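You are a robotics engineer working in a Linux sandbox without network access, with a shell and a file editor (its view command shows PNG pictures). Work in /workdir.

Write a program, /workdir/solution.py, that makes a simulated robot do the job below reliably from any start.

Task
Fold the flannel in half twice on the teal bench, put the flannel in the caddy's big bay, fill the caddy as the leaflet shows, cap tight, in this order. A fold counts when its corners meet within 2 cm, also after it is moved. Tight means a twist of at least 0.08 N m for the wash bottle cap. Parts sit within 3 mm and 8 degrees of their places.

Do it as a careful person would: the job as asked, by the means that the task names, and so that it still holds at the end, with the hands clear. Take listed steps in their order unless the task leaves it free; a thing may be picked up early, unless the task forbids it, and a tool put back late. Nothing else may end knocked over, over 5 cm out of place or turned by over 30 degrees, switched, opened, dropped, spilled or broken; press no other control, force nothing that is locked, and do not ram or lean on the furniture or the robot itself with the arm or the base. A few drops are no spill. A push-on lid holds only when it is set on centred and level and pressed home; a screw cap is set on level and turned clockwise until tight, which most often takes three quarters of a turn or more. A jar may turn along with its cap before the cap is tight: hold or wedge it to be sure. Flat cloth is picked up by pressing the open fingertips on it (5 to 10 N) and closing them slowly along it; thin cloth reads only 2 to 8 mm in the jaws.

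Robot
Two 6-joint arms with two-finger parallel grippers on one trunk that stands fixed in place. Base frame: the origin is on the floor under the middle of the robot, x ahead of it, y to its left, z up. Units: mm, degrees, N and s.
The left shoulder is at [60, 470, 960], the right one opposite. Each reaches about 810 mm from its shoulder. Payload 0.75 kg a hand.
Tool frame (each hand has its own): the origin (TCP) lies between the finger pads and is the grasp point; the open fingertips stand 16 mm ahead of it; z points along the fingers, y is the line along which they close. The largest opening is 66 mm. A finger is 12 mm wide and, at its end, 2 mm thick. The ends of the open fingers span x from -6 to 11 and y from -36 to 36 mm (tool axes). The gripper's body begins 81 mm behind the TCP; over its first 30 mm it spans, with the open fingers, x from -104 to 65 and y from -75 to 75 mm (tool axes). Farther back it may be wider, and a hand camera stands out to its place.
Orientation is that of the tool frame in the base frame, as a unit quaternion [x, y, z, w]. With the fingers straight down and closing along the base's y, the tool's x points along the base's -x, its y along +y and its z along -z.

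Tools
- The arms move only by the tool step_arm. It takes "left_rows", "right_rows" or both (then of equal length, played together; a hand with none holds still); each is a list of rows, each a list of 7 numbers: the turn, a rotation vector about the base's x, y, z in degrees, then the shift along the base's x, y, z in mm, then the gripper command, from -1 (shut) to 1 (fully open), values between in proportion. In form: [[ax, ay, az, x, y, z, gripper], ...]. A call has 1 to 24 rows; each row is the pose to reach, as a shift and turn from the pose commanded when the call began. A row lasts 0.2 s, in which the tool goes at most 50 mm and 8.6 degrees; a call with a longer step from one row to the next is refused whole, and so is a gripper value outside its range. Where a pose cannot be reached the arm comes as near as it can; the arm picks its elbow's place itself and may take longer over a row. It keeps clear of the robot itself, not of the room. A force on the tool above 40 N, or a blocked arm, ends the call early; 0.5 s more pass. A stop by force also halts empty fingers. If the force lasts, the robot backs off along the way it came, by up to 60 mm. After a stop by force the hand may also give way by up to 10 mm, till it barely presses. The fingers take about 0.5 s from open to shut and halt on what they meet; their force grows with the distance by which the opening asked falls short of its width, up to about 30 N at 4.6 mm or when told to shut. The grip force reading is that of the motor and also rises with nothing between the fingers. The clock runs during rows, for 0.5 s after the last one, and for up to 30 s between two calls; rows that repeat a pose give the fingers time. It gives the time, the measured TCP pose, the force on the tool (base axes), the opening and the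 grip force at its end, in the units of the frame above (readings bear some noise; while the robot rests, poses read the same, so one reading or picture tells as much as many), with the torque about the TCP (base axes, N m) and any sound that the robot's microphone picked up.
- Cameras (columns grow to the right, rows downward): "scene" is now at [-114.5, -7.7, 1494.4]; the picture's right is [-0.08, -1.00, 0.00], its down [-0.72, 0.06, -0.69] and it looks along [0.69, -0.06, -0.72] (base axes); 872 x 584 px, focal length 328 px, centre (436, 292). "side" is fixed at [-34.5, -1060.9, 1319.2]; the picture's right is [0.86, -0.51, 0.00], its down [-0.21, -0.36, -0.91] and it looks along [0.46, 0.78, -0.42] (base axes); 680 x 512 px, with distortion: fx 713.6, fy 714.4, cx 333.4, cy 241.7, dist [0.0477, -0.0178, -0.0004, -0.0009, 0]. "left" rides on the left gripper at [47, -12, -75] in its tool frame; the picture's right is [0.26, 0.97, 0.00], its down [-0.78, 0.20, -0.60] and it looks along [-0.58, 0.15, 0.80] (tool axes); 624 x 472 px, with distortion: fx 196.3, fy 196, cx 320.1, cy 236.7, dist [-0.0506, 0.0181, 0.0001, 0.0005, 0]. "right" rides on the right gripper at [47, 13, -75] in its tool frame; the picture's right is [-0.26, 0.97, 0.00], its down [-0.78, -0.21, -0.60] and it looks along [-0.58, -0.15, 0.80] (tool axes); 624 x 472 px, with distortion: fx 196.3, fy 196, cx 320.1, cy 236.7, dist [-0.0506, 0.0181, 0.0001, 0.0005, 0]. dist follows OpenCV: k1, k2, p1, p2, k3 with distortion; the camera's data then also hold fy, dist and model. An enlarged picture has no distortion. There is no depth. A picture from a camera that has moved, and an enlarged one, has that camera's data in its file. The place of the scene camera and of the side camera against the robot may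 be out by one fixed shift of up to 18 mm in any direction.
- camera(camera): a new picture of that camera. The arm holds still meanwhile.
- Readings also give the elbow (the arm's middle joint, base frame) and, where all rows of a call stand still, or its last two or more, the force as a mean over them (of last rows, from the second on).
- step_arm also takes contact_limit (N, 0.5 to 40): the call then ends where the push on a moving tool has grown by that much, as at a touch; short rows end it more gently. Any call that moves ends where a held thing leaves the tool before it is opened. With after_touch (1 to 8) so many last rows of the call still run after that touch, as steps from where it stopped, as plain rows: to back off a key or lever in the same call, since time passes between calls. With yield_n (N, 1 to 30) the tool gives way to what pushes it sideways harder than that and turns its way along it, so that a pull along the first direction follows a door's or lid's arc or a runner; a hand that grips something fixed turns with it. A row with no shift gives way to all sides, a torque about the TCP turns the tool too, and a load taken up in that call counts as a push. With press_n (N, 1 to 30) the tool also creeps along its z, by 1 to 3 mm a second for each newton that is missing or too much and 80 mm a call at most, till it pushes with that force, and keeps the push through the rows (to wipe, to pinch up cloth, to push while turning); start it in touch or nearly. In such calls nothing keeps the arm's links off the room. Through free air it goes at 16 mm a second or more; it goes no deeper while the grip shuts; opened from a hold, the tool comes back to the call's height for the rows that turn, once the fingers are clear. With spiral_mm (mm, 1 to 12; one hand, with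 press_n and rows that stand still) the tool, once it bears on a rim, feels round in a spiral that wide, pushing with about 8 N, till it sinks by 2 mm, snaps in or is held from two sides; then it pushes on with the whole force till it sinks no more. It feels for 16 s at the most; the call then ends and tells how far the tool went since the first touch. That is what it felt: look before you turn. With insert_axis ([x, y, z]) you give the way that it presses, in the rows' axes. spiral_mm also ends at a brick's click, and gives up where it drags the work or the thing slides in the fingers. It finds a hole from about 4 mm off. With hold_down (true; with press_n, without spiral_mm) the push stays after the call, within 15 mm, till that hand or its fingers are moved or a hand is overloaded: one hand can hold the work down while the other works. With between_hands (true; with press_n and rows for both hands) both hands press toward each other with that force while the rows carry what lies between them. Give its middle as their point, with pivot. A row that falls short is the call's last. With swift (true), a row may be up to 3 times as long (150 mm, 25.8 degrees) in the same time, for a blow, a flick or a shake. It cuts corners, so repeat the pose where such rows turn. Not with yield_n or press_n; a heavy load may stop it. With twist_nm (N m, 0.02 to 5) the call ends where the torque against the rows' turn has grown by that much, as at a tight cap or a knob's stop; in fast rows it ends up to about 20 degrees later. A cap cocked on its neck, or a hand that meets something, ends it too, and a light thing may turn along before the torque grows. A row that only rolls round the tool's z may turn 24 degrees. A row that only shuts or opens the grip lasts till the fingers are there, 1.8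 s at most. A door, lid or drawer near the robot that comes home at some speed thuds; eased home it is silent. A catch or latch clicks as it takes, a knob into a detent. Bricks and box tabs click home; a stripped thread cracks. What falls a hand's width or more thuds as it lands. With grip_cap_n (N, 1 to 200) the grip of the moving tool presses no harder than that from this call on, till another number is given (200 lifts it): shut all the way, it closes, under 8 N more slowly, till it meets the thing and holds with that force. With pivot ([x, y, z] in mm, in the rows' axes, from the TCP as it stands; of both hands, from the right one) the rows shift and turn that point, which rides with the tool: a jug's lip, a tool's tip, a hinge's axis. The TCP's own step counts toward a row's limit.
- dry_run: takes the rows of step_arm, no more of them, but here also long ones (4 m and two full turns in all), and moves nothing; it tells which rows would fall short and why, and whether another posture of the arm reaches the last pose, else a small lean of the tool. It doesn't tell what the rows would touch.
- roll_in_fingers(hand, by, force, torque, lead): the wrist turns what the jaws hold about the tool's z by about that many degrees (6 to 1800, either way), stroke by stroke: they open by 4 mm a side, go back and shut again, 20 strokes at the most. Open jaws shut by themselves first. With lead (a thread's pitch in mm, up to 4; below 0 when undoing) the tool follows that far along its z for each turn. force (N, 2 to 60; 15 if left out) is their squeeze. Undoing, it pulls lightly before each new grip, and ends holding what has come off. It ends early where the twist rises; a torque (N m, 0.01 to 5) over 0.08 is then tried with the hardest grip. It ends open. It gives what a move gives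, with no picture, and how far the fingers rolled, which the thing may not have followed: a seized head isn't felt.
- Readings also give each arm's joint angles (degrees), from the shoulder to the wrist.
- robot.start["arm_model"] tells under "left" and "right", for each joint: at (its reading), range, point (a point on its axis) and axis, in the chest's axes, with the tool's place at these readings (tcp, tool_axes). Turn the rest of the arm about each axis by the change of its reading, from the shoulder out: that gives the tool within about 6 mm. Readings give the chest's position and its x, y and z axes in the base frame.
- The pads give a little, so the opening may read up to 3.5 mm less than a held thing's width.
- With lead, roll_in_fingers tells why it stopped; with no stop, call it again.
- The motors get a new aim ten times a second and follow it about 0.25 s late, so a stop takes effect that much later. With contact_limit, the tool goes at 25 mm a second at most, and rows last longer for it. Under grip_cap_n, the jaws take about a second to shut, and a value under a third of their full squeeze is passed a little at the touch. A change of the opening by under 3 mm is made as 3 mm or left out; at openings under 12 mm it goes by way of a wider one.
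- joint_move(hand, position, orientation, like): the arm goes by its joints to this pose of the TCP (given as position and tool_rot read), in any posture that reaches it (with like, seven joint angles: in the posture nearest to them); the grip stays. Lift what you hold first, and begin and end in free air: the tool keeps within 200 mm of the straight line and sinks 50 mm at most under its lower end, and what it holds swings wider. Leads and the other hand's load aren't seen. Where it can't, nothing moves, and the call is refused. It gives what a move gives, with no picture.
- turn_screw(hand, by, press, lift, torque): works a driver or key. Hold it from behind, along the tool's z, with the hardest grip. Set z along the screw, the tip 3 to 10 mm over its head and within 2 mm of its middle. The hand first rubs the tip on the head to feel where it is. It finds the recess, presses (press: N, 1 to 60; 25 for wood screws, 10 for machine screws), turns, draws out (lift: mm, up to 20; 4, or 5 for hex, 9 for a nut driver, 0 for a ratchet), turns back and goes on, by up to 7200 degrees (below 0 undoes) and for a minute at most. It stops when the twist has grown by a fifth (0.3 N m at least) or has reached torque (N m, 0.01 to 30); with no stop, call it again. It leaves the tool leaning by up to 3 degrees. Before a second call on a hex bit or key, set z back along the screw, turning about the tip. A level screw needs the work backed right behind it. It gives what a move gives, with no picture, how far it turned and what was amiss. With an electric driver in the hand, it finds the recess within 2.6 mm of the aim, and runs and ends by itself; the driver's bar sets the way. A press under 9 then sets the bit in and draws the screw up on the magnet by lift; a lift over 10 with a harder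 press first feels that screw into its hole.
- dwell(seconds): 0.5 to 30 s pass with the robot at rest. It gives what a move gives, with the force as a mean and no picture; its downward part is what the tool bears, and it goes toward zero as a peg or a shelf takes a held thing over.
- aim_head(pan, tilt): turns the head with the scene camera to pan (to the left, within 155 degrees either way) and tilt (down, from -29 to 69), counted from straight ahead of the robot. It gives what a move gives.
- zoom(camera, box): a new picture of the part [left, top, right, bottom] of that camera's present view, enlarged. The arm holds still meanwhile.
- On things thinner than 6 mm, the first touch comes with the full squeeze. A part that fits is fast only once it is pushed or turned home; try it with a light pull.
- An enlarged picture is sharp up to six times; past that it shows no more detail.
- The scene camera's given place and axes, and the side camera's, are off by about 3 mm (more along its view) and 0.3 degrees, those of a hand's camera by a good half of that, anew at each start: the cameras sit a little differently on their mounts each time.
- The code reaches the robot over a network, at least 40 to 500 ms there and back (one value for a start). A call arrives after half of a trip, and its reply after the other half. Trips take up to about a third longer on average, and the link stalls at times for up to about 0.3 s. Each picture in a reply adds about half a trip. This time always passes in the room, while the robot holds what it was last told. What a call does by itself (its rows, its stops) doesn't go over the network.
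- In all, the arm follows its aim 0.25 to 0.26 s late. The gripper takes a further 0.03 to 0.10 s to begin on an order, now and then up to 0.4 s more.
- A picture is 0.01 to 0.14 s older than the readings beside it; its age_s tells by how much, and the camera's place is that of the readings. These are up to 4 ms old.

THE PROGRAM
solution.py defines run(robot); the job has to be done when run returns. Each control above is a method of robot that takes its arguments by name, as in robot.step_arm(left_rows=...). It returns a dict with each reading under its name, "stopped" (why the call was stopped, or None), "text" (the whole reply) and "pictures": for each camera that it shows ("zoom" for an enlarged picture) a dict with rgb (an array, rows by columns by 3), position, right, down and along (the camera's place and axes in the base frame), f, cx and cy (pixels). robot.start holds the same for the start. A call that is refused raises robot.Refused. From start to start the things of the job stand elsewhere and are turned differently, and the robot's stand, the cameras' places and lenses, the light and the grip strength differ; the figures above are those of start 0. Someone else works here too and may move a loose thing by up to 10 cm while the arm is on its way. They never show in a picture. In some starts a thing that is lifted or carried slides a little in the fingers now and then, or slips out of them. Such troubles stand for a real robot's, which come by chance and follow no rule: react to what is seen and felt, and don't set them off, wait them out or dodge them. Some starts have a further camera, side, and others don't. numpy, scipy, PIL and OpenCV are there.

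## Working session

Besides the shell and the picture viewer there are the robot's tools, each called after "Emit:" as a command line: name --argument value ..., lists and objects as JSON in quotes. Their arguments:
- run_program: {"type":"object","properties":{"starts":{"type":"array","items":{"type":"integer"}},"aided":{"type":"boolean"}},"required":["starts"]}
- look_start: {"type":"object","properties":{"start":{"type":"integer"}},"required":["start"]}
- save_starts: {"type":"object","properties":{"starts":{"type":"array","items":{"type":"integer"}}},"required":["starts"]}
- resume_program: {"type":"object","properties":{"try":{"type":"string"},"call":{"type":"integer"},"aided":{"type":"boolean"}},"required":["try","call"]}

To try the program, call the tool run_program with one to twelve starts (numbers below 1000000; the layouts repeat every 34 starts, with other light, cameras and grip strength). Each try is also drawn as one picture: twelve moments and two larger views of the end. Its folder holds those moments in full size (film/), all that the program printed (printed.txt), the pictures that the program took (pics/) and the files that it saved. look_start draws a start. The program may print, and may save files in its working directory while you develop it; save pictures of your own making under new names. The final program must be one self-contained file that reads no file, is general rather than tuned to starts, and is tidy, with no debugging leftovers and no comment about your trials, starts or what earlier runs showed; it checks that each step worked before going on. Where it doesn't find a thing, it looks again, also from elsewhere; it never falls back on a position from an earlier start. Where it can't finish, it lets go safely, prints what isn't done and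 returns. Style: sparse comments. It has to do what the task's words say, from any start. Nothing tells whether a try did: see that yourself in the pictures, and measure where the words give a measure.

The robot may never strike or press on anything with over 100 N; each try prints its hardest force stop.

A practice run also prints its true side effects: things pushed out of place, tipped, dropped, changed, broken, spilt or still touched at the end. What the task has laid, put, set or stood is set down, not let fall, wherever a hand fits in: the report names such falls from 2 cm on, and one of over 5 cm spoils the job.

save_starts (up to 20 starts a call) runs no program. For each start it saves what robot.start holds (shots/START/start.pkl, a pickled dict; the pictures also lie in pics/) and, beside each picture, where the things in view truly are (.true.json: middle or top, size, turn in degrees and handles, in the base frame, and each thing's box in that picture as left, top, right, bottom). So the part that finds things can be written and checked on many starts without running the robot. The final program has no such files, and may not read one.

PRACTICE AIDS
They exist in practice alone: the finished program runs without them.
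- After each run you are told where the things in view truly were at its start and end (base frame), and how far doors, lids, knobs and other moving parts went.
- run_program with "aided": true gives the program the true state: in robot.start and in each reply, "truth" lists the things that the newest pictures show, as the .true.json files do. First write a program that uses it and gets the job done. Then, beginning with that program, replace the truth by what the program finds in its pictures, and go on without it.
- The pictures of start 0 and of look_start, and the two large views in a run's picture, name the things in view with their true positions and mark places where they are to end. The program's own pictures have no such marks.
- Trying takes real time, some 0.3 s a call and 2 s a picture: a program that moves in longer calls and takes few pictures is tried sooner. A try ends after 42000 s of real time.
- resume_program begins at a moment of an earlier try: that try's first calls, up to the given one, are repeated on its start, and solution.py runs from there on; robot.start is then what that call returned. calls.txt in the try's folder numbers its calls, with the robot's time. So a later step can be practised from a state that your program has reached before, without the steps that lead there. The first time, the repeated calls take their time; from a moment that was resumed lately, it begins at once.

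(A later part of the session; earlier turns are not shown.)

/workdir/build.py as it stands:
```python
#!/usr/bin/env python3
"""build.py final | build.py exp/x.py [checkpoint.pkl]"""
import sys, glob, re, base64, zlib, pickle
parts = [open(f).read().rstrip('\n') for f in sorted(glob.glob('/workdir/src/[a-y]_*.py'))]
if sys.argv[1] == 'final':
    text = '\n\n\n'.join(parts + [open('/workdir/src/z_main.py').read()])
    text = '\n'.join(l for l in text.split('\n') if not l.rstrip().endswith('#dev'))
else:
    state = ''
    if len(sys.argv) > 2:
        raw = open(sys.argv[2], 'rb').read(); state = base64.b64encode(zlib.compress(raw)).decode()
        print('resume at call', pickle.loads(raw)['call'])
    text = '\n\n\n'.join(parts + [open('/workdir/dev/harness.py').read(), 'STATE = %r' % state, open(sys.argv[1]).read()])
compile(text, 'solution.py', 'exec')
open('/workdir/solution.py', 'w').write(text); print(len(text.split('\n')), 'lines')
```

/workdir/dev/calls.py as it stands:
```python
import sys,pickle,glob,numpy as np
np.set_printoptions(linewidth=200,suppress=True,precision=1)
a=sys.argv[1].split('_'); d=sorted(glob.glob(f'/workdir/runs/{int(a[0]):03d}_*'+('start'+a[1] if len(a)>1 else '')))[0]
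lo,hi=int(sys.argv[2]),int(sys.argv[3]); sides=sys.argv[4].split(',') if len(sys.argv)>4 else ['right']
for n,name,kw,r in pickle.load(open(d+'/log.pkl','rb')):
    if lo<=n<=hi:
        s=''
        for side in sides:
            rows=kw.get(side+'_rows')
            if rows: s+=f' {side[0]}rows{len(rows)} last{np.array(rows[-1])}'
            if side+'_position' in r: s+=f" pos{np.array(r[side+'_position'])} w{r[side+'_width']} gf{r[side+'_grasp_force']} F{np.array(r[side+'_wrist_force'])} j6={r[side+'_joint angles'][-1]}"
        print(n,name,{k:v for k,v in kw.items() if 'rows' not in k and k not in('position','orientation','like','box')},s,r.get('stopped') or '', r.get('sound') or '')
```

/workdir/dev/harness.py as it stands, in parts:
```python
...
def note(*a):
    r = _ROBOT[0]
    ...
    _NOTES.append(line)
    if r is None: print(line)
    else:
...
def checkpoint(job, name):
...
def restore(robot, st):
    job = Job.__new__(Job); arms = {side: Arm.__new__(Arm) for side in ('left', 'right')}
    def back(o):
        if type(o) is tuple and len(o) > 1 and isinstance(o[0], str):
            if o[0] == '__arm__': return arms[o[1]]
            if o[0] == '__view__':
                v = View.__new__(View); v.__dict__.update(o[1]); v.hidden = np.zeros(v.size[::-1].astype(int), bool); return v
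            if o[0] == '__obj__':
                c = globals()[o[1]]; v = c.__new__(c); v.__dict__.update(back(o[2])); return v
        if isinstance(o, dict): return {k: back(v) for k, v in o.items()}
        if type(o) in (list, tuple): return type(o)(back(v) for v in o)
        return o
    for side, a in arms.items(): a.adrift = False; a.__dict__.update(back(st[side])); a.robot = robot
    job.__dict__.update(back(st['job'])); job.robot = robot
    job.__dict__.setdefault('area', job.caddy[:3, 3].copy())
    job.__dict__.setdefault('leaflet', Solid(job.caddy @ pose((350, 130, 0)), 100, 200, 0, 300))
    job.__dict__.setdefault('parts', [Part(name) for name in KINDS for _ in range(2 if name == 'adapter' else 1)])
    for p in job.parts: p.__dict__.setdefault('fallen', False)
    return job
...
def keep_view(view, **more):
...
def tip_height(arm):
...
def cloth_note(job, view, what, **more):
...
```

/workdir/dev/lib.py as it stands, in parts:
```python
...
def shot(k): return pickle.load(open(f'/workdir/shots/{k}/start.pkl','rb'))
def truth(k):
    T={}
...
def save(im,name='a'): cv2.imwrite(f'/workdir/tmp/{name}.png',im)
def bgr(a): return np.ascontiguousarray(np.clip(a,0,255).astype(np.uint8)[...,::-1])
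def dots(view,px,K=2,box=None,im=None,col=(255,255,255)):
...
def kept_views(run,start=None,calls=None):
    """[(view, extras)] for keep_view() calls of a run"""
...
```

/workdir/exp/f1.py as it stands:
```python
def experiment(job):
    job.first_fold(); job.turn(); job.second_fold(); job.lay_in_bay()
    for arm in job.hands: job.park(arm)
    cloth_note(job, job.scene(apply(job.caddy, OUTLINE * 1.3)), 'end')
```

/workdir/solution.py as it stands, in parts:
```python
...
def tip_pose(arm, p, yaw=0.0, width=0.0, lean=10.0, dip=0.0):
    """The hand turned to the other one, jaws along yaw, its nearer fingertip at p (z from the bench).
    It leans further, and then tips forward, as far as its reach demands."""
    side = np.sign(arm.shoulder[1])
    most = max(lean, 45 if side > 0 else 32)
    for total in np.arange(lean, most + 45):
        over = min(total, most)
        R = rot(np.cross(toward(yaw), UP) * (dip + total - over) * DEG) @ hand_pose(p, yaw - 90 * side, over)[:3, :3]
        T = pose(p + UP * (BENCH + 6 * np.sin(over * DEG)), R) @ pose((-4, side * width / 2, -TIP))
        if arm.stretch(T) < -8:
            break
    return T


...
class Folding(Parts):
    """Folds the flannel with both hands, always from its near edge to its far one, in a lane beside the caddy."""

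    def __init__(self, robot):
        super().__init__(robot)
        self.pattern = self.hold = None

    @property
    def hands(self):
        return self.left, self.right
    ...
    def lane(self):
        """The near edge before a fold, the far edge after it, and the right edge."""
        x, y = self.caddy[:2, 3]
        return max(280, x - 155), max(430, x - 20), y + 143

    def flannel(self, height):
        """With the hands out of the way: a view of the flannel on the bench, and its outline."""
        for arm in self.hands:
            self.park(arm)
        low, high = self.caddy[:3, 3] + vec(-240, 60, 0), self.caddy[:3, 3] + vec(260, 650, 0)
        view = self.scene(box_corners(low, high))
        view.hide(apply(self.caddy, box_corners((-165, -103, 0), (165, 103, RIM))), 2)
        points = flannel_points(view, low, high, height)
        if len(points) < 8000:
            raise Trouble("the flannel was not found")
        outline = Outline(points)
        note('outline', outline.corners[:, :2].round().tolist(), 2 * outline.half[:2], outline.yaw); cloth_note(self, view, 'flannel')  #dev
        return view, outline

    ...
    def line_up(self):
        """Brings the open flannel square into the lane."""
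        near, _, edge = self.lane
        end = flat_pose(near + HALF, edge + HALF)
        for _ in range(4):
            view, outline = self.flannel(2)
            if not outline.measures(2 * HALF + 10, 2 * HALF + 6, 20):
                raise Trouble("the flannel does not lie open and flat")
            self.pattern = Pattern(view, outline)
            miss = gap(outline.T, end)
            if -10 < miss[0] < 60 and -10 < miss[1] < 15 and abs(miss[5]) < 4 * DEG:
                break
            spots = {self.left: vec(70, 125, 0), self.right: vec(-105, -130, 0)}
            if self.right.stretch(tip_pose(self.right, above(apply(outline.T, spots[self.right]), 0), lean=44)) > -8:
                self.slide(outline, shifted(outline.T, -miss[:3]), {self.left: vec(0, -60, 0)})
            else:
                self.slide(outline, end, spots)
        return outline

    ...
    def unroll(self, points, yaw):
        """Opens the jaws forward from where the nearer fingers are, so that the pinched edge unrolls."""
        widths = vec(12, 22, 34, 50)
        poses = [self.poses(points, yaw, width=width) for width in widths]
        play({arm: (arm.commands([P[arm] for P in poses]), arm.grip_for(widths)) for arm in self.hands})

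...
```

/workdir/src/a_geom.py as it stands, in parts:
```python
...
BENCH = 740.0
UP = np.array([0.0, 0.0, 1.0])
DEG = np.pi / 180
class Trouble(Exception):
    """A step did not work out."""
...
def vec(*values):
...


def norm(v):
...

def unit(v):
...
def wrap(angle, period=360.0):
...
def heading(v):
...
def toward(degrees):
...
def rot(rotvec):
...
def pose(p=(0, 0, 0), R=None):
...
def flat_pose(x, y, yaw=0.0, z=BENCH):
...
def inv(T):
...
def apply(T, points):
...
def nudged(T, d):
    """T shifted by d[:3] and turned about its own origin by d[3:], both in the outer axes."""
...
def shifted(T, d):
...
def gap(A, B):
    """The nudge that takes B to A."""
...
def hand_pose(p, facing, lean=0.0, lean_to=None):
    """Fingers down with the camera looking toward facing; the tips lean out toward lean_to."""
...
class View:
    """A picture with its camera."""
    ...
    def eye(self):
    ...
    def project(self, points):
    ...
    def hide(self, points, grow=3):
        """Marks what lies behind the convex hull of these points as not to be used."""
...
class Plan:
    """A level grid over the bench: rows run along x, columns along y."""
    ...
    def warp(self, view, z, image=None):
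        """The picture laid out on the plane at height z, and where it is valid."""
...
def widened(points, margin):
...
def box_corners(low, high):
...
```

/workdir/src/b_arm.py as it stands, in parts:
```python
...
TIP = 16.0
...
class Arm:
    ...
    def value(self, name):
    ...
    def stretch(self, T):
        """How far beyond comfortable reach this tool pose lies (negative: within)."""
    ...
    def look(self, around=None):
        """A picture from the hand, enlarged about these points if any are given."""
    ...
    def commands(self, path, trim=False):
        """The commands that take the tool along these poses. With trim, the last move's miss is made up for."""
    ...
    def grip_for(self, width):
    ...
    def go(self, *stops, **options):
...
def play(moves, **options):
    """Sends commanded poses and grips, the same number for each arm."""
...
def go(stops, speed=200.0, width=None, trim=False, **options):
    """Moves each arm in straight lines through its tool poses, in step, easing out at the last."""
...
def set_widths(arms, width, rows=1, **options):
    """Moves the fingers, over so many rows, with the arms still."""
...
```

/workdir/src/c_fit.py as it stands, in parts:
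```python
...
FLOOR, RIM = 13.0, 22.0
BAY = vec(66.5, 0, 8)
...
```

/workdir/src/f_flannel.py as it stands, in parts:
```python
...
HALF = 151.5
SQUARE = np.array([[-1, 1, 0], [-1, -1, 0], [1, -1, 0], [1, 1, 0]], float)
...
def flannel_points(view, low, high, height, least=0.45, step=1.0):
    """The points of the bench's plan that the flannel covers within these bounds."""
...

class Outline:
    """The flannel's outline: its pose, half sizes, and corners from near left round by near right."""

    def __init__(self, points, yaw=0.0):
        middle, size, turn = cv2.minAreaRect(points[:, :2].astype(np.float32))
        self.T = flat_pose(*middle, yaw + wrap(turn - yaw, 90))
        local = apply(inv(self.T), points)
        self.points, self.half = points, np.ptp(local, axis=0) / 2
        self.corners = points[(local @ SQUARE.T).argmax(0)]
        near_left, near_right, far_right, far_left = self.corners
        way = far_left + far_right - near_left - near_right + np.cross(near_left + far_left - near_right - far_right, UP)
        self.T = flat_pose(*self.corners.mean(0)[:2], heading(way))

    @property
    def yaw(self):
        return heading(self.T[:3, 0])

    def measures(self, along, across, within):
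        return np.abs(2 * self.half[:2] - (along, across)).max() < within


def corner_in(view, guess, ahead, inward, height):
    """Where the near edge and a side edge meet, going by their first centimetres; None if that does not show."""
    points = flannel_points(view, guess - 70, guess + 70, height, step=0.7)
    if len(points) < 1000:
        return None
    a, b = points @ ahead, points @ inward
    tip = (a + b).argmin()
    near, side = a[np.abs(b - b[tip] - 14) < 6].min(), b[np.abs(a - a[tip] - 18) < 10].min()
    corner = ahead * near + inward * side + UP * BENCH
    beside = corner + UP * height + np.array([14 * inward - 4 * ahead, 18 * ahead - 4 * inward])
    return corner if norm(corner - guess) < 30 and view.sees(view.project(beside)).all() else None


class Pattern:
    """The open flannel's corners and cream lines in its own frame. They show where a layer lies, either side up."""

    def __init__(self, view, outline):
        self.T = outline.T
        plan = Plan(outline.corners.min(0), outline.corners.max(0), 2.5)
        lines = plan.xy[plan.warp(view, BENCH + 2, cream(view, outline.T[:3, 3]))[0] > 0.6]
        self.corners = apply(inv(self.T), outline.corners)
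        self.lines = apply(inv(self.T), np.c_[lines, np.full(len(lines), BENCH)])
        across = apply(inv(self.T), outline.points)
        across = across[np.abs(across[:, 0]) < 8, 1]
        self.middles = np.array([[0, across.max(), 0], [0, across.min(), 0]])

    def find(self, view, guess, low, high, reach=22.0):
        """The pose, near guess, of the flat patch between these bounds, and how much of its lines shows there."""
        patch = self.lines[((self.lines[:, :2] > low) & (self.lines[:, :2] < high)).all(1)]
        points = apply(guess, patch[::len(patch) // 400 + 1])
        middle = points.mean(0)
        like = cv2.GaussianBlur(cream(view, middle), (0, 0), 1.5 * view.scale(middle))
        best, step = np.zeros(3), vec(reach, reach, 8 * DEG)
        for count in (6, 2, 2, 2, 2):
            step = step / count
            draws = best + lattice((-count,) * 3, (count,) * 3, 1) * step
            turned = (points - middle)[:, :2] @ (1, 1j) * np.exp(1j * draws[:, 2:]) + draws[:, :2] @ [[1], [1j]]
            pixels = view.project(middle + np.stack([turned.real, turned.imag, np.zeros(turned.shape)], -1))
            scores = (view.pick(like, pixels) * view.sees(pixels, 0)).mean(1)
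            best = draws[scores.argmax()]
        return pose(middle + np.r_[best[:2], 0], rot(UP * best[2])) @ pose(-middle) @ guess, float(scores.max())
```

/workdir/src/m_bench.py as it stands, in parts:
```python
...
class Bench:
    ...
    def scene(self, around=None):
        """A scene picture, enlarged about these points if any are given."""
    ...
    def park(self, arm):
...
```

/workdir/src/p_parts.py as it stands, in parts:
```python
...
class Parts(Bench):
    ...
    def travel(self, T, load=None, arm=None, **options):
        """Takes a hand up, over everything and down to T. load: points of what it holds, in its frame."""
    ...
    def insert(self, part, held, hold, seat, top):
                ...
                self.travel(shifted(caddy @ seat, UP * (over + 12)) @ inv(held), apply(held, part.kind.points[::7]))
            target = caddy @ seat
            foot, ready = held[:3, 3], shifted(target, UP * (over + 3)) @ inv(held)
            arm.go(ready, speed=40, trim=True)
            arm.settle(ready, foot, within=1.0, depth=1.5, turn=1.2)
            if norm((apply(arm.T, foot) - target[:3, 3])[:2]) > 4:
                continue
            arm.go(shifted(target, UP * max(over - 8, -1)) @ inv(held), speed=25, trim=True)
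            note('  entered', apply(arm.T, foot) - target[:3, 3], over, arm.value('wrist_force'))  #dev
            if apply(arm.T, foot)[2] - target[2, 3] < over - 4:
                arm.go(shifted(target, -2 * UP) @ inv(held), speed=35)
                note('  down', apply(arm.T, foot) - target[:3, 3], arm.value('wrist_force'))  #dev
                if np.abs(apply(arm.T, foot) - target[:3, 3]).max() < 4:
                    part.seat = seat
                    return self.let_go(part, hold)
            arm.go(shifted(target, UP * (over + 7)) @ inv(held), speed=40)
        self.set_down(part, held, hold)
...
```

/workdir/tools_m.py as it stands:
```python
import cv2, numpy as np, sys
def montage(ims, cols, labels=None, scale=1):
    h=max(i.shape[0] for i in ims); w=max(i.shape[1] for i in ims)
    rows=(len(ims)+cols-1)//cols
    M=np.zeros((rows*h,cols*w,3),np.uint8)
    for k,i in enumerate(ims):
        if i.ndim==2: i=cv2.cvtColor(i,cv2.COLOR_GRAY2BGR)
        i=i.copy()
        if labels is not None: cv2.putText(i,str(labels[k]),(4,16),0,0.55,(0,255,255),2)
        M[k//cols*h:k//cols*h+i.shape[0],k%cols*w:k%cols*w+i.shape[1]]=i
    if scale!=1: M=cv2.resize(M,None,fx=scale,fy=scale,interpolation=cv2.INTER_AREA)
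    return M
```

```bash
cd /workdir; ls runs | tail -30; cat runs/042_start14/calls.txt | head -5; cd dev; python3 calls.py 42_14 34 38 left,right 2>&1 | cut -c1-300; python3 calls.py 42_14 106 111 left,right 2>&1 | cut -c1-300
```

```text
028_start1
028_start14
028_start24
028_start5
028_start7
028_start9
029_start9
030_start9
031_start9
032_start9
033_start9
034_start9
035_start14
035_start5
036_start1
036_start2
036_start24
036_start3
036_start33
036_start4
036_start6
036_start7
037_start3
038_start3
039_start3
040_start33
040_start6
040_start7
041_start33
042_start14
1 1.0 s joint_move
2 5.2 s step_arm
3 6.3 s joint_move
4 8.4 s step_arm
5 10.0 s aim_head
34 step_arm {}  pos[467.5 324.2 798. ] w0.0 gf21.1 F[ 0.6 -0.3  1.5] j6=-85.1 rrows22 last[   7.2   -6.2   91.    66.9  482.6 -243.7   -1. ] pos[401.5  24.1 797. ] w0.0 gf20.0 F[0.8 1.3 1.8] j6=-40.9  
35 step_arm {}  lrows5 last[  0.1  -0.    0.1   0.5   0.2 -30.2  -1. ] pos[468.7 324.8 767.6] w0.0 gf21.2 F[ 0.5 -0.3  1.7] j6=-86.1 rrows5 last[  0.    0.   -0.5   5.3  -3.3 -30.   -1. ] pos[402.7  18.9 762.9] w0.0 gf20.2 F[-7.8 -9.4  1.9] j6=-41.2  
36 step_arm {}  lrows3 last[ -0.   -0.2   0.    1.3  -0.4 -12.2  -1. ] pos[469.2 324.2 759.7] w0.0 gf21.7 F[-6.6  2.6 12. ] j6=-86.7 rrows3 last[  0.6  -0.4   0.6  -2.    6.4 -10.   -1. ] pos[406.1  24.2 757.2] w0.0 gf20.7 F[-0.9 -2.8  3.6] j6=-41.5  
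37 step_arm {}  lrows11 last[ -0.3  -0.    0.1  41.6 -76.9   4.6  -1. ] pos[510.7 252.  760.3] w0.0 gf20.8 F[-7.   4.6  7.2] j6=-76.2 rrows11 last[  1.   -0.2   0.1 -71.9 -26.2  10.1  -1. ] pos[337.   -5.8 755.5] w0.0 gf20.3 F[ 6.5  7.  -1.9] j6=-38.7  
38 step_arm {}  lrows7 last[-0.7 -1.4 -0.1  2.7 -0.1 66.9 -1. ] pos[505.7 249.7 808.8] w0.0 gf21.1 F[-0.3  0.2 -4.1] j6=-74.8 rrows7 last[ 0.3 -0.4 -0.2  1.6  0.5 58.3 -1. ] pos[331.9  -5.8 806.5] w0.0 gf20.4 F[ 0.   0.2 -3.4] j6=-38.1  
106 step_arm {}  pos[312.  240.1 797.9] w0.0 gf21.2 F[-0.3  0.2  1.7] j6=-66.4 rrows22 last[   7.2   -6.    91.6  102.4  453.  -243.6   -1. ] pos[435.2  -5.2 795.6] w0.0 gf23.0 F[-1.6  0.2  2.2] j6=-45.4  
107 step_arm {}  lrows5 last[  0.1  -0.1   0.7   2.8   2.5 -30.2  -1. ] pos[314.3 242.  767.9] w0.0 gf21.0 F[ 1.4 -1.3  2.4] j6=-69.2 rrows5 last[  0.    0.   -0.5   5.   -3.7 -30.   -1. ] pos[438.9  -8.8 766.1] w0.0 gf23.3 F[-0.9 -0.9  2.5] j6=-46.4  
108 step_arm {}  lrows3 last[ -0.1  -0.2   0.1   1.5  -0.8 -12.3  -1. ] pos[315.5 241.  760.5] w0.0 gf20.8 F[-4.8  4.3 20.1] j6=-71.0 rrows3 last[  0.6  -0.5   0.    2.6   3.1 -10.   -1. ] pos[442.   -6.7 757.1] w0.0 gf23.0 F[-2.7 -2.2  3.1] j6=-46.4  
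109 step_arm {}  lrows24 last[ -0.9  -0.4  -1.2 237.7 -56.    8.6  -1. ] pos[553.9 192.8 761.4] w0.0 gf21.0 F[-9.6  5.   7.1] j6=-69.3 rrows24 last[  1.   -0.4   0.6 -99.9  12.4  11.1  -1. ] pos[346.4   0.8 757.4] w0.0 gf23.1 F[ 6.3  7.4 -2. ] j6=-39.0  
110 step_arm {}  lrows11 last[-10.4  -0.5  -0.1  20.7 -80.7   4.7  -1. ] pos[573.2 106.8 763.7] w0.0 gf21.1 F[-11.9   7.2   6.6] j6=-67.0 rrows11 last[  0.1   0.2   0.1 -37.1  -5.8  -1.7  -1. ] pos[309.5  -3.9 757.4] w0.0 gf23.2 F[ 4.4  7.8 -1.8] j6=-36.8  
111 step_arm {}  lrows7 last[-0.7 -1.3 -0.4 -1.8 -5.2 73.2 -1. ] pos[566.8 103.5 810.6] w0.0 gf21.2 F[-0.9  0.4 -3.7] j6=-65.3 rrows7 last[ 0.4 -0.4 -0.2  1.5  0.9 58.2 -1. ] pos[308.3  -4.9 808.4] w0.0 gf22.9 F[ 1.6  2.7 -3.6] j6=-35.8  
```

```bash
cd /workdir; ls runs/042_start14/pics | head -40; cat > dev/fl2.py <<'EOF'
from lib import *
v,k=kept_views(42,14,[32])[0]
print(v.size,v.f,v.c,k.keys())
im=bgr(v.rgb)
P=np.array([[247,265,741],[369,-11,741],[649,106,744],[528,382,743]],float)
save(dots(v,v.project(P),K=1,col=(0,255,0)))
EOF
cd dev; python3 fl2.py
```

```text
042_zoom.json
042_zoom.png
058_zoom.json
058_zoom.png
074_zoom.json
074_zoom.png
088_zoom.json
088_zoom.png
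100_zoom.json
100_zoom.png
101_zoom.json
101_zoom.png
108_zoom.json
108_zoom.png
109_zoom.json
109_zoom.png
112_zoom.json
112_zoom.png
113_zoom.json
113_zoom.png
115_zoom.json
115_zoom.png
117_zoom.json
117_zoom.png
119_zoom.json
119_zoom.png
121_zoom.json
121_zoom.png
122_left.json
122_left.png
123_right.json
123_right.png
134_zoom.json
134_zoom.png
149_zoom.json
149_zoom.png
153_zoom.json
153_zoom.png
154_zoom.json
154_zoom.png
[872. 584.] [1064.4 1064.4] [750.2 158.9] dict_keys(['truth', 'what', 'file'])
```

View /workdir/tmp/a.png

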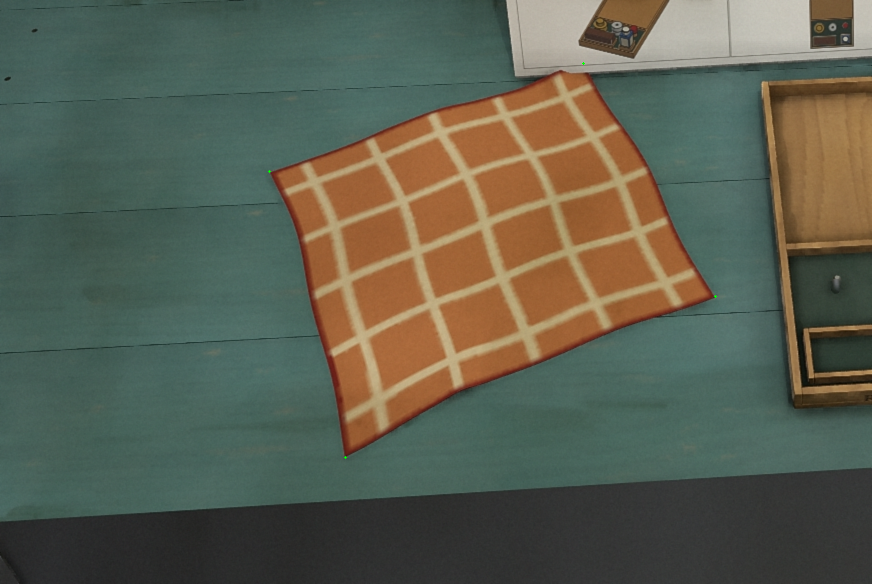

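```bash
cd /workdir; cat > dev/fl3.py <<'EOF'
from lib import *
ims=[];names=[]
for k in (5,8,24,12,7,29):
    s=shot(k); v=View(s['pictures']['scene'])
    T=truth(k); c=[t for t in T if t['name']=='record care caddy'][0]
    cx,cy=c['centre'][:2]
    plan=Plan((cx-300,cy-150),(cx+330,cy+700),2.0)
    flat,valid=plan.warp(v,BENCH+1)
    ims.append(bgr(flat[::-1,::-1])); names.append(str(k))
save(montage(ims,3,names,1.0))
EOF
cd dev; python3 fl3.py
```

```text
(no output)
```

View /workdir/tmp/a.png

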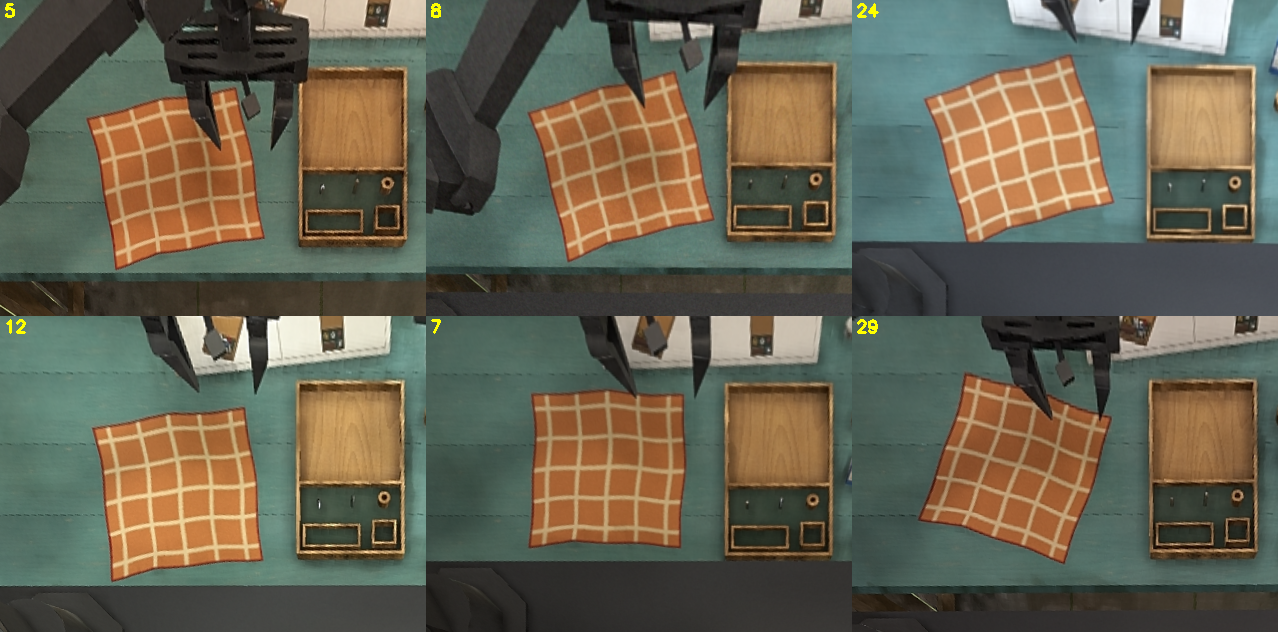

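```bash
cd /workdir; cat > dev/kv.py <<'EOF'
# kv.py RUN_start cols width calls...   montage of kept views
from lib import *
r,s=sys.argv[1].split('_'); cols,w=int(sys.argv[2]),int(sys.argv[3])
sel=sys.argv[4:]
calls=[int(a) for a in sel if a.isdigit()] or None; whats=[a for a in sel if not a.isdigit()]
ims=[];names=[]
for v,k in kept_views(int(r),int(s),calls):
    if whats and k.get('what') not in whats: continue
    im=bgr(v.rgb)
    for key,col in (('guess',(255,0,0)),('seen',(0,255,0)),('marks',(0,255,255)),('ends',(255,0,255)),('lines',(255,255,255))):
        p=k.get(key)
        if p is not None and np.shape(p)[-1]==3:
            for u in v.project(np.reshape(p,(-1,3))): cv2.circle(im,tuple(int(a) for a in u),1 if key=='lines' else 4,col,-1)
    ims.append(cv2.resize(im,(w,int(w*.7)),interpolation=cv2.INTER_AREA)); names.append(k['file'][-7:-4]+' '+str(k.get('what')))
save(montage(ims,cols,names,1.0)); print(len(ims))
EOF
cd dev; python3 kv.py 42_14 3 430 85 86 87 130 131 134
```

```text
6
```

View /workdir/tmp/a.png

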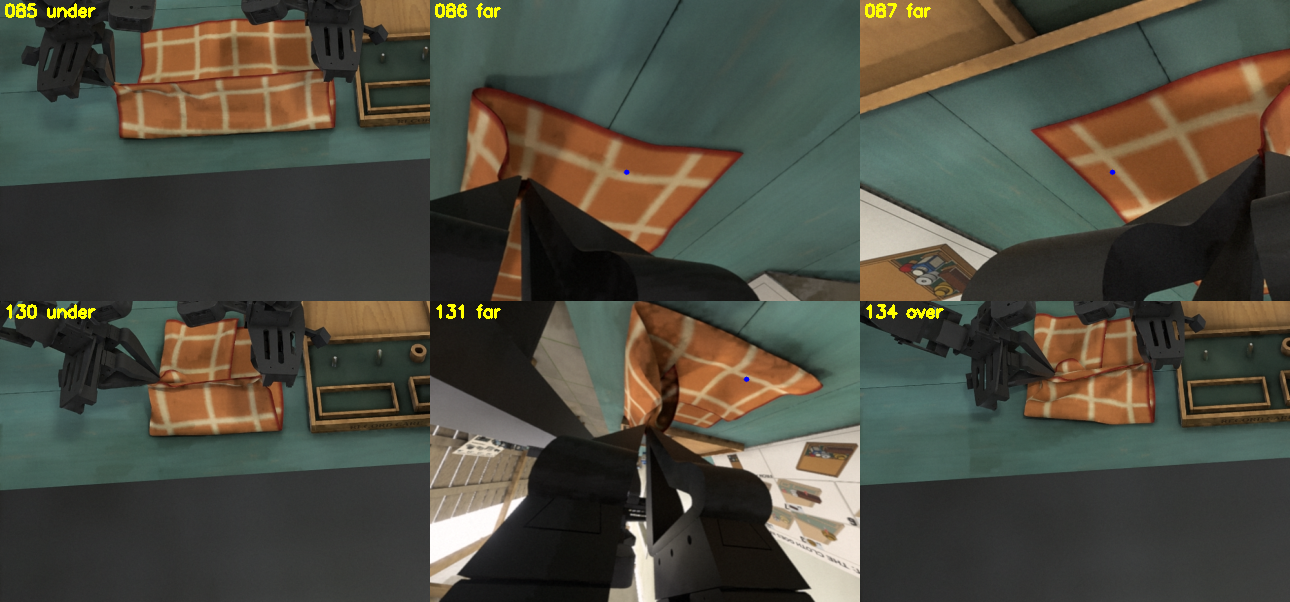

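```bash
cd /workdir; cp src/q_fold.py tmp/q_fold_v1.py; cat > src/q_fold.py <<'EOF'
# ---------------------------------------------------------------- folding

TURNED_OVER = pose(R=np.diag([-1.0, 1.0, -1.0]))
TURNED_ROUND = pose(R=np.diag([-1.0, -1.0, 1.0]))


def tip_pose(arm, p, yaw=0.0, width=0.0, lean=10.0, dip=0.0):
    """The hand turned to the other one, jaws along yaw, its nearer fingertip at p (z from the bench).
    It leans further, and then tips forward, as far as its reach demands."""
    side = np.sign(arm.shoulder[1])
    for total in np.arange(lean, 85):
        over = min(total, max(lean, 40))
        R = rot(np.cross(toward(yaw), UP) * (dip + total - over) * DEG) @ hand_pose(p, yaw - 90 * side, over)[:3, :3]
        T = pose(p + UP * (BENCH + 6 * np.sin(over * DEG)), R) @ pose((-4, side * width / 2, -TIP))
        if arm.stretch(T) < -8:
            break
    return T


def above(p, height):
    return vec(p[0], p[1], height)


class Folding(Parts):
    """Folds the flannel with both hands, always from its near edge to its far one, in a lane beside the caddy."""

    def __init__(self, robot):
        super().__init__(robot)
        self.pattern = self.hold = None

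    @property
    def hands(self):
        return self.left, self.right

    @property
    def lane(self):
        """The near edge before a fold, the far edge after it, and the right edge."""
        x, y = self.caddy[:2, 3]
        return max(280, x - 155), max(445, x - 15), y + 143

    def flannel(self, height):
        """With the hands out of the way: a view of the flannel on the bench, and its outline."""
        for arm in self.hands:
            self.park(arm)
        low, high = self.caddy[:3, 3] + vec(-240, 60, 0), self.caddy[:3, 3] + vec(260, 700, 0)
        view = self.scene(box_corners(low, high))
        view.hide(apply(self.caddy, box_corners((-165, -103, 0), (165, 103, RIM))), 2)
        points = flannel_points(view, low, high, height)
        if len(points) < 8000:
            raise Trouble("the flannel was not found")
        outline = Outline(points)
        note('outline', outline.corners[:, :2].round().tolist(), 2 * outline.half[:2], outline.yaw); cloth_note(self, view, 'flannel', seen=outline.corners)  #dev
        return view, outline

    # Hands on the cloth

    def poses(self, points, yaw=0.0, share=27.0, **shape):
        """Poses for the hands at these points. Close together they lean apart, the right one by share at least."""
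        poses = {arm: tip_pose(arm, p, yaw, **shape) for arm, p in points.items()}
        if len(points) == 2 and norm(points[self.left] - points[self.right]) < 240:
            poses[self.right] = tip_pose(self.right, points[self.right], yaw, lean=share, **shape)
            lean = np.degrees(np.arcsin(poses[self.right][:3, 2] @ toward(yaw + 90)))
            poses[self.left] = tip_pose(self.left, points[self.left], yaw, lean=max(54 - lean, 20), **shape)
        return poses

    def move(self, stops, speed, yaw=0.0, trim=False, arms=None, **shape):
        poses = [self.poses(points, yaw, **shape) for points in stops]
        go({arm: [P[arm] for P in poses] for arm in arms or stops[0]}, speed=speed, width=shape.get("width"), trim=trim)

    def hover(self, points, yaw=0.0, **shape):
        for arm, T in self.poses(points, yaw, **shape).items():
            self.travel(T, arm=arm, width=shape.get("width", 0))

    def press(self, arms, drop, force):
        """Lowers the hands by drop, and on until each presses with about this force."""
        free = {arm: np.clip(arm.value("wrist_force")[2], 1.5, 6) for arm in arms}
        give = {arm: norm((arm.aim[:3, 3] - arm.shoulder)[:2]) ** 2 / 420000 for arm in arms}
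        lack = {arm: drop + force * give[arm] for arm in arms}
        for _ in range(5):
            go({arm: [shifted(arm.aim, -UP * lack[arm])] for arm in arms if lack[arm]}, speed=30)
            short = {arm: force + free[arm] - arm.value("wrist_force")[2] for arm in arms}
            lack = {arm: max(min(short[arm], force) * give[arm], 0.8) * (short[arm] > force / 5) for arm in arms}
            note('  press', [(a.side, '%.1f over %.1f f %.1f' % (tip_height(a), a.T[2, 3] - a.aim[2, 3], force - short[a])) for a in arms])  #dev
            if not any(lack.values()):
                break

    def tow(self, arm, spot, shift, height):
        """Pulls the flannel along by a spot near its leading edge, under the shut fingertips."""
        T = hand_pose(above(spot, BENCH + height + 2), heading(shift), 20) @ pose((-4, 0, -TIP))
        self.travel(shifted(T, 40 * UP), arm=arm, width=0)
        arm.go(shifted(T, 10 * UP), speed=80)
        self.press([arm], 10 + height, 8)
        arm.go(shifted(arm.aim, shift), speed=40)
        note('  towed', shift, arm.value('wrist_force'), tip_height(arm))  #dev
        arm.go(shifted(arm.aim, 50 * UP), speed=80)

    def slide(self, outline, end, spots):
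        """Drags the folded flannel to this pose under the shut fingertips, set on these spots of it."""
        def least(T):
            return apply(T, SQUARE * outline.half).min(0) * vec(1, 1, 0)

        change = gap(end, outline.T)
        bound = np.minimum(least(outline.T), least(end))
        path = [nudged(outline.T, change * s) for s in np.linspace(0, 1, int(norm(change * vec(1, 1, 0, 0, 0, 190)) / 25) + 2)]
        path = [shifted(T, np.maximum(bound - least(T), 0)) for T in path]

        def at(T, heights):
            return {arm: above(apply(T, spot), heights[arm]) for arm, spot in spots.items()}

        self.hover(at(path[0], dict.fromkeys(spots, 40)))
        self.move([at(path[0], dict.fromkeys(spots, 12))], 80)
        ready = {arm: arm.aim[2, 3] for arm in spots}
        self.press(spots, 11, 4)
        depths = {arm: 12 + arm.aim[2, 3] - ready[arm] for arm in spots}
        self.move([at(T, depths) for T in path[1:]], 70)
        note('  slid', [(a.side, a.value('wrist_force')) for a in spots])  #dev
        self.move([at(path[-1], dict.fromkeys(spots, 50))], 80)

    def pinch(self, outline, layers, **shape):
        """Pinches up the near edge by its two corners. Returns False if it is no longer where the outline has it."""
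        width, yaw = 33 + 3.3 * layers, outline.yaw
        ahead, inset = toward(yaw), (9 if layers == 1 else 14)
        inward = {self.left: toward(yaw - 90), self.right: toward(yaw + 90)}
        corners, missing = dict(zip(self.hands, outline.corners)), self.hands

        def at(height, forward=0.0):
            return {arm: above(corners[arm] + inset * inward[arm] + (forward - 5.5) * ahead, height) for arm in self.hands}

        self.hover(at(40), yaw, width=width, dip=4, **shape)
        for force in (5 if layers == 1 else 7, 8, 10):
            for arm in missing:
                view = arm.look(widened(corners[arm][None], 55))
                seen = corner_in(view, corners[arm], ahead, inward[arm], 1.5 * layers)
                note('  corner', arm.side, None if seen is None else seen - corners[arm]); keep_view(view, what='corner', guess=corners[arm], seen=seen)  #dev
                if missing is self.hands and (seen is None or norm(seen - corners[arm]) > 12):
                    return False
                corners[arm] = corners[arm] if seen is None else seen
            self.move([at(7 + layers)], 60, yaw, True, missing, width=width, dip=4, **shape)
            self.press(missing, 7 + layers, force)
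            note('  tips', [(a.side, apply(a.T, (4, -np.sign(a.shoulder[1]) * width / 2, TIP)) - at(BENCH)[a]) for a in missing])  #dev
            set_widths(missing, 0, 3)
            note('  shut', self.left.width, self.right.width)  #dev
            missing = [arm for arm in missing if arm.width < 1.2]
            if not missing:
                break
            self.move([at(20, width / 2), at(40)], 60, yaw, False, missing, width=width, dip=4, **shape)
        else:
            raise Trouble("the flannel could not be pinched up")
        self.hold = norm(at(0)[self.left] - at(0)[self.right])
        self.move([at(35, width / 2 + 8)], 60, yaw, **shape)
        note('  pinched', self.left.width, self.right.width)  #dev
        for arm in self.hands: keep_view(arm.look(widened(corners[arm][None], 70)), what='lifted', guess=corners[arm])  #dev
        return True

    def apart(self, middle, yaw=0.0):
        return {arm: middle + side * toward(yaw + 90) * self.hold / 2 for arm, side in zip(self.hands, (1, -1))}

    def unroll(self, points, yaw):
        """Opens the jaws forward from where the nearer fingers are, so that the pinched edge unrolls."""
        widths = vec(12, 22, 34, 50)
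        poses = [self.poses(points, yaw, width=width) for width in widths]
        play({arm: (arm.commands([P[arm] for P in poses]), arm.grip_for(widths)) for arm in self.hands})

    def fold(self, outline, layers, under, over):
        """Lays the held edge on the far one. under and over: for the part that stays and the one that is turned,
        its pose (of the pattern) if all were exact, the bounds of a patch on it, and its left and right ends."""
        pattern, (_, far, edge) = self.pattern, self.lane
        track, low = edge + outline.half[1] - 3, 7 + 4 * layers
        self.move([self.apart(vec(far - back, track, height)) for back, height in ((190, 85), (245, 100))], 90)
        self.move([self.apart(vec(far - 150, track, 92))], 80)
        place = flat_pose(far - HALF, track, 0, BENCH + 2 * layers)
        marks = apply(place @ under[0], under[2])
        for k, arm in enumerate(self.hands):
            view = arm.look(widened(marks[k][None] - (15, 0, 0), 65))
            seen = corner_in(view, marks[k], toward(180), toward(180 * k - 90), 1.5 * layers)
            note('  far', arm.side, seen, marks[k]); keep_view(view, what='far', guess=marks[k], seen=seen)  #dev
            marks[k] = marks[k] if seen is None else above(seen, marks[k, 2])
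        place = nudged(place, gap(laid_on(under[2], marks, under[0]), place))
        around = apply(place, SQUARE * vec(HALF / 2 + 30, outline.half[1] + 30, 0) + vec(HALF / 2, 0, 0))
        view = self.scene(around)
        T, score = pattern.find(view, place @ under[0], *under[1], reach=15)
        if score > 0.3:
            marks, place = apply(T, under[2]), T @ inv(under[0])
        note('  under', score, marks[:, :2].round(1).tolist()); cloth_note(self, view, 'under', marks=marks, lines=apply(T, pattern.patch(*under[1])))  #dev
        yaw, goal = heading(marks[0] - marks[1]) - 90, marks.mean(0)
        stops = [self.apart(above(goal - toward(yaw) * back, height), yaw) for back, height in ((85, 55), (62, 26), (54, low))]
        self.move(stops, 70, yaw)
        points, T = stops[-1], shifted(place, UP * 3 * layers - 15 * toward(yaw)) @ over[0]
        for left in (2, 1, 0):
            view = self.scene(around)
            found, score = pattern.find(view, T, *over[1])
            T = found if score > 0.45 else T
            misses = (marks - apply(T, over[2])) * vec(1, 1, 0)
            note('  over', score, apply(T, over[2])[:, :2].round(1).tolist(), misses[:, :2].round(1).tolist()); cloth_note(self, view, 'over', marks=marks, ends=apply(T, over[2]), lines=apply(found, pattern.patch(*over[1])))  #dev
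            if np.abs(misses).max() < 2.5 or not left:
                break
            points = {arm: points[arm] + toward(yaw) * (miss @ toward(yaw)) + toward(yaw + 90) * (misses.mean(0) @ toward(yaw + 90))
                      for arm, miss in zip(self.hands, misses)}
            T = laid_on(over[2], apply(T, over[2]) + misses, over[0]) @ over[0]
            self.move([points], 40, yaw)
        checkpoint(self, 'over%d' % layers)  #dev
        self.unroll(points, yaw)
        ends = {arm: points[arm] + toward(yaw) * ((mark - points[arm]) @ toward(yaw) - 7) for arm, mark in zip(self.hands, marks)}
        self.move([ends], 50, yaw, width=44, dip=8)
        self.press(self.hands, low - 2 * layers, 4)
        self.move([{arm: above(p, 50) for arm, p in ends.items()}], 80, yaw, width=44, dip=8)

    def first_fold(self):
        """Takes the open flannel, towing it first if its near corners are cramped or out of reach, and folds it."""
        least = max(self.left.error[6] + 265, self.caddy[0, 3] - 195)
        for _ in range(7):
            view, outline = self.flannel(2)
            if not outline.measures(2 * HALF + 10, 2 * HALF + 6, 20):
                raise Trouble("the flannel does not lie open and flat")
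            outline.complete()
            self.pattern = self.pattern or Pattern(view, outline)
            lack = least - outline.corners[:2, 0].min()
            beyond = norm((outline.corners[1] - self.right.shoulder)[:2]) - 685
            if lack > 0:
                spot = apply(outline.T, (125, np.clip(12 * outline.yaw, -50, 110), 0))
                self.tow(self.left, spot, toward(0) * (lack + 12), 0)
            elif beyond > 0:
                self.tow(self.left, apply(outline.T, (-30, -130, 0)), toward(-90) * (beyond + 15), 0)
            elif self.pinch(outline, 1):
                corners = self.pattern.corners
                self.fold(outline, 1, (np.eye(4), ((40, -200), (200, 200)), corners[[3, 2]]),
                          (TURNED_OVER, ((-85, -200), (-15, 200)), corners[[0, 1]]))
                checkpoint(self, 'fold1')  #dev
                return
        raise Trouble("the flannel could not be taken by its corners")

    def turn(self):
        near, _, edge = self.lane
        view, outline = self.flannel(5)
        self.slide(outline, flat_pose(near + HALF, edge + HALF / 2, -90), {self.left: vec(-52, 130, 0), self.right: vec(55, -130, 0)})
        checkpoint(self, 'turned')  #dev

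    def second_fold(self):
        for _ in range(3):
            view, outline = self.flannel(5)
            if self.pinch(outline, 2):
                break
        corners, middles = self.pattern.corners, self.pattern.middles
        top = pose((0, HALF / 2, 0)) @ flat_pose(0, 0, -90, 0) @ TURNED_OVER
        self.fold(outline, 2, (top, ((-200, 40), (-15, 200)), np.array([middles[0], corners[0]])),
                  (top @ TURNED_ROUND, ((15, -85), (200, -15)), np.array([middles[1], corners[2]])))
        checkpoint(self, 'fold2')  #dev

    def lay_in_bay(self):
        for _ in range(3):
            view, outline = self.flannel(8)
            if self.pinch(outline, 4):
                break
        start, bay = above(outline.T[:3, 3], 0), above(apply(self.caddy, BAY), 0)
        while self.left.stretch(tip_pose(self.left, self.apart(bay + vec(72, 0, 135))[self.left])) > -8:
            bay += vec(-2, 6, 0)
        self.move([self.apart(p) for p in (start + vec(20, 0, 110), start + vec(60, 0, 165), bay + vec(66, 0, 165))], 100)
        cloth_note(self, self.scene(box_corners(bay - 200 + BENCH * UP, bay + 200 + BENCH * UP)), 'carry')  #dev
        self.move([self.apart(bay + vec(x, 0, height)) for x, height in ((72, 135), (40, 90), (-10, 50), (-45, 28))], 70)
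        set_widths(self.hands, 20)
        set_widths(self.hands, 44)
        self.move([self.apart(bay + vec(-67, 0, 90))], 80, width=44)
        checkpoint(self, 'laid')  #dev
EOF
python3 - <<'EOF'
import re
p='/workdir/src/f_flannel.py'; s=open(p).read()
old=s[s.index('class Outline:'):s.index('def corner_in')]
new='''class Outline:
    """The flannel's outline: its pose, half sizes, and corners from near left round by near right."""

    def __init__(self, points):
        middle, size, turn = cv2.minAreaRect(points[:, :2].astype(np.float32))
        local = apply(inv(flat_pose(*middle, wrap(turn, 90))), points)
        self.points, self.half = points, np.ptp(local, axis=0) / 2
        self.corners = points[(local @ SQUARE.T).argmax(0)]

    @property
    def yaw(self):
        near_left, near_right, far_right, far_left = self.corners
        return heading(far_left + far_right - near_left - near_right + np.cross(near_left + far_left - near_right - far_right, UP))

    @property
    def T(self):
        return flat_pose(*self.corners.mean(0)[:2], self.yaw)

    def measures(self, along, across, within):
        return np.abs(2 * self.half[:2] - (along, across)).max() < within

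    def complete(self):
        """Makes up, from the other three, a corner of the open flannel whose tip is hidden."""
        for k, excess in enumerate([self.corners.T @ (1, -1, 1, -1) * sign for sign in (1, -1, 1, -1)]):
            if k % 2 == 0 and excess @ unit(self.corners[k - 2] - self.corners[k]) > 3:
                self.corners[k] -= excess


def laid_on(ends, marks, T):
    """The level pose that lays two ends, which have the pose T within it, on these marks."""
    ends = apply(T, ends)
    turn = flat_pose(0, 0, heading(marks[0] - marks[1]) - heading(ends[0] - ends[1]), 0)
    return pose(marks.mean(0)) @ turn @ pose(-ends.mean(0))


'''
s=s.replace(old,new)
s=s.replace('''    def find(self, view, guess, low, high, reach=22.0):
        """The pose, near guess, of the flat patch between these bounds, and how much of its lines shows there."""
        patch = self.lines[((self.lines[:, :2] > low) & (self.lines[:, :2] < high)).all(1)]
        points = apply(guess, patch[::len(patch) // 400 + 1])
''','''    def patch(self, low, high):
        lines = self.lines[((self.lines[:, :2] > low) & (self.lines[:, :2] < high)).all(1)]
        return lines[::len(lines) // 400 + 1]

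    def find(self, view, guess, low, high, reach=22.0):
        """The pose, near guess, of the flat patch between these bounds, and how much of its lines shows there."""
        points = apply(guess, self.patch(low, high))
''')
s=s.replace("plan = Plan(outline.corners.min(0), outline.corners.max(0), 2.5)","plan = Plan(outline.corners.min(0), outline.corners.max(0), 2.5)")
s=s.replace('''        self.T = outline.T
        plan = Plan(outline''','''        self.T = outline.T
        plan = Plan(outline''')
open(p,'w').write(s)
p='/workdir/src/q_fold.py'; s=open(p).read()
s=s.replace("place = nudged(place, gap(laid_on(under[2], marks, under[0]), place))","place = laid_on(under[2], marks, under[0])")
open(p,'w').write(s)
p='/workdir/src/f_flannel.py'; s=open(p).read()
s=s.replace('''        for k, excess in enumerate([self.corners.T @ (1, -1, 1, -1) * sign for sign in (1, -1, 1, -1)]):
            if k % 2 == 0 and excess @ unit(self.corners[k - 2] - self.corners[k]) > 3:
                self.corners[k] -= excess
''','''        excess = self.corners.T @ (1, -1, 1, -1)
        for k in (0, 2):
            if excess @ unit(self.corners[k - 2] - self.corners[k]) > 3:
                self.corners[k] -= excess
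''')
open(p,'w').write(s)
p='/workdir/dev/harness.py'; s=open(p).read()
s=s.replace("    for p in job.parts: p.__dict__","    job.__dict__.setdefault('pattern', None)\n    for p in job.parts: p.__dict__")
open(p,'w').write(s)
EOF
./build.py exp/f1.py runs/028_start24/ck_cal.pkl
```

```text
resume at call 31
2009 lines
```

Emit:
resume_program --try "028_start24" --call 31 --aided true

```text
start 24: the program ran to its end; ended at 80 s after 18 calls; force stops 0; side effects: polishing cloth is still touched; picture: runs/043_start24/film.png
truly, at the start (base frame, mm): flannel middle [406.0, 283.0, 741.0], its own corners [[210.0, 385.0, 741.0], [301.0, 98.0, 741.0], [592.0, 184.0, 741.0], [501.0, 472.0, 743.0]], 100% lying open; teal bench top [520.0, 80.0, 740.0], turned -90.0 degrees; caddy's big bay top [451.0, -70.0, 748.0], turned -90.0 degrees; velvet record brush middle [486.0, -302.0, 758.0], turned -178.0 degrees; record wash bottle middle [569.0, -226.0, 780.0], turned 74.0 degrees; record weight middle [655.0, -370.0, 758.0], turned -44.0 degrees; spindle adapter middle [381.0, -317.0, 749.0], turned 168.0 degrees; spindle adapter middle [318.0, -422.0, 749.0], turned -52.0 degrees; stylus brush middle [253.0, -250.0, 760.0], turned -116.0 degrees; wash bottle cap middle [305.0, -262.0, 749.0], turned 152.0 degrees; record care caddy middle [385.0, -70.0, 761.0], turned -90.0 degrees; leaflet middle [716.0, 76.0, 873.0], turned -98.0 degrees; brush stand middle [495.0, -235.0, 749.0], turned 180.0 degrees
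truly, at the end (base frame, mm): flannel middle [439.0, 303.0, 741.0], its own corners [[272.0, 447.0, 741.0], [299.0, 146.0, 741.0], [598.0, 165.0, 741.0], [572.0, 467.0, 743.0]], 100% lying open; teal bench top [520.0, 80.0, 740.0], turned -90.0 degrees; caddy's big bay top [451.0, -70.0, 748.0], turned -90.0 degrees; velvet record brush middle [486.0, -302.0, 758.0], turned -178.0 degrees; record wash bottle middle [569.0, -226.0, 780.0], turned 74.0 degrees; record weight middle [655.0, -370.0, 758.0], turned -44.0 degrees; spindle adapter middle [381.0, -317.0, 749.0], turned 168.0 degrees; spindle adapter middle [318.0, -422.0, 749.0], turned -52.0 degrees; stylus brush middle [253.0, -250.0, 760.0], turned -116.0 degrees; wash bottle cap middle [305.0, -262.0, 749.0], turned 152.0 degrees; record care caddy middle [385.0, -70.0, 761.0], turned -90.0 degrees; leaflet middle [716.0, 76.0, 873.0], turned -98.0 degrees; brush stand middle [495.0, -235.0, 749.0], turned 180.0 degrees
 Stopped(reply["stopped"])
<run_path>.Stopped: stopped in row 1 (left hand): the held thing left the tool; the commanded pose is now the measured one
```

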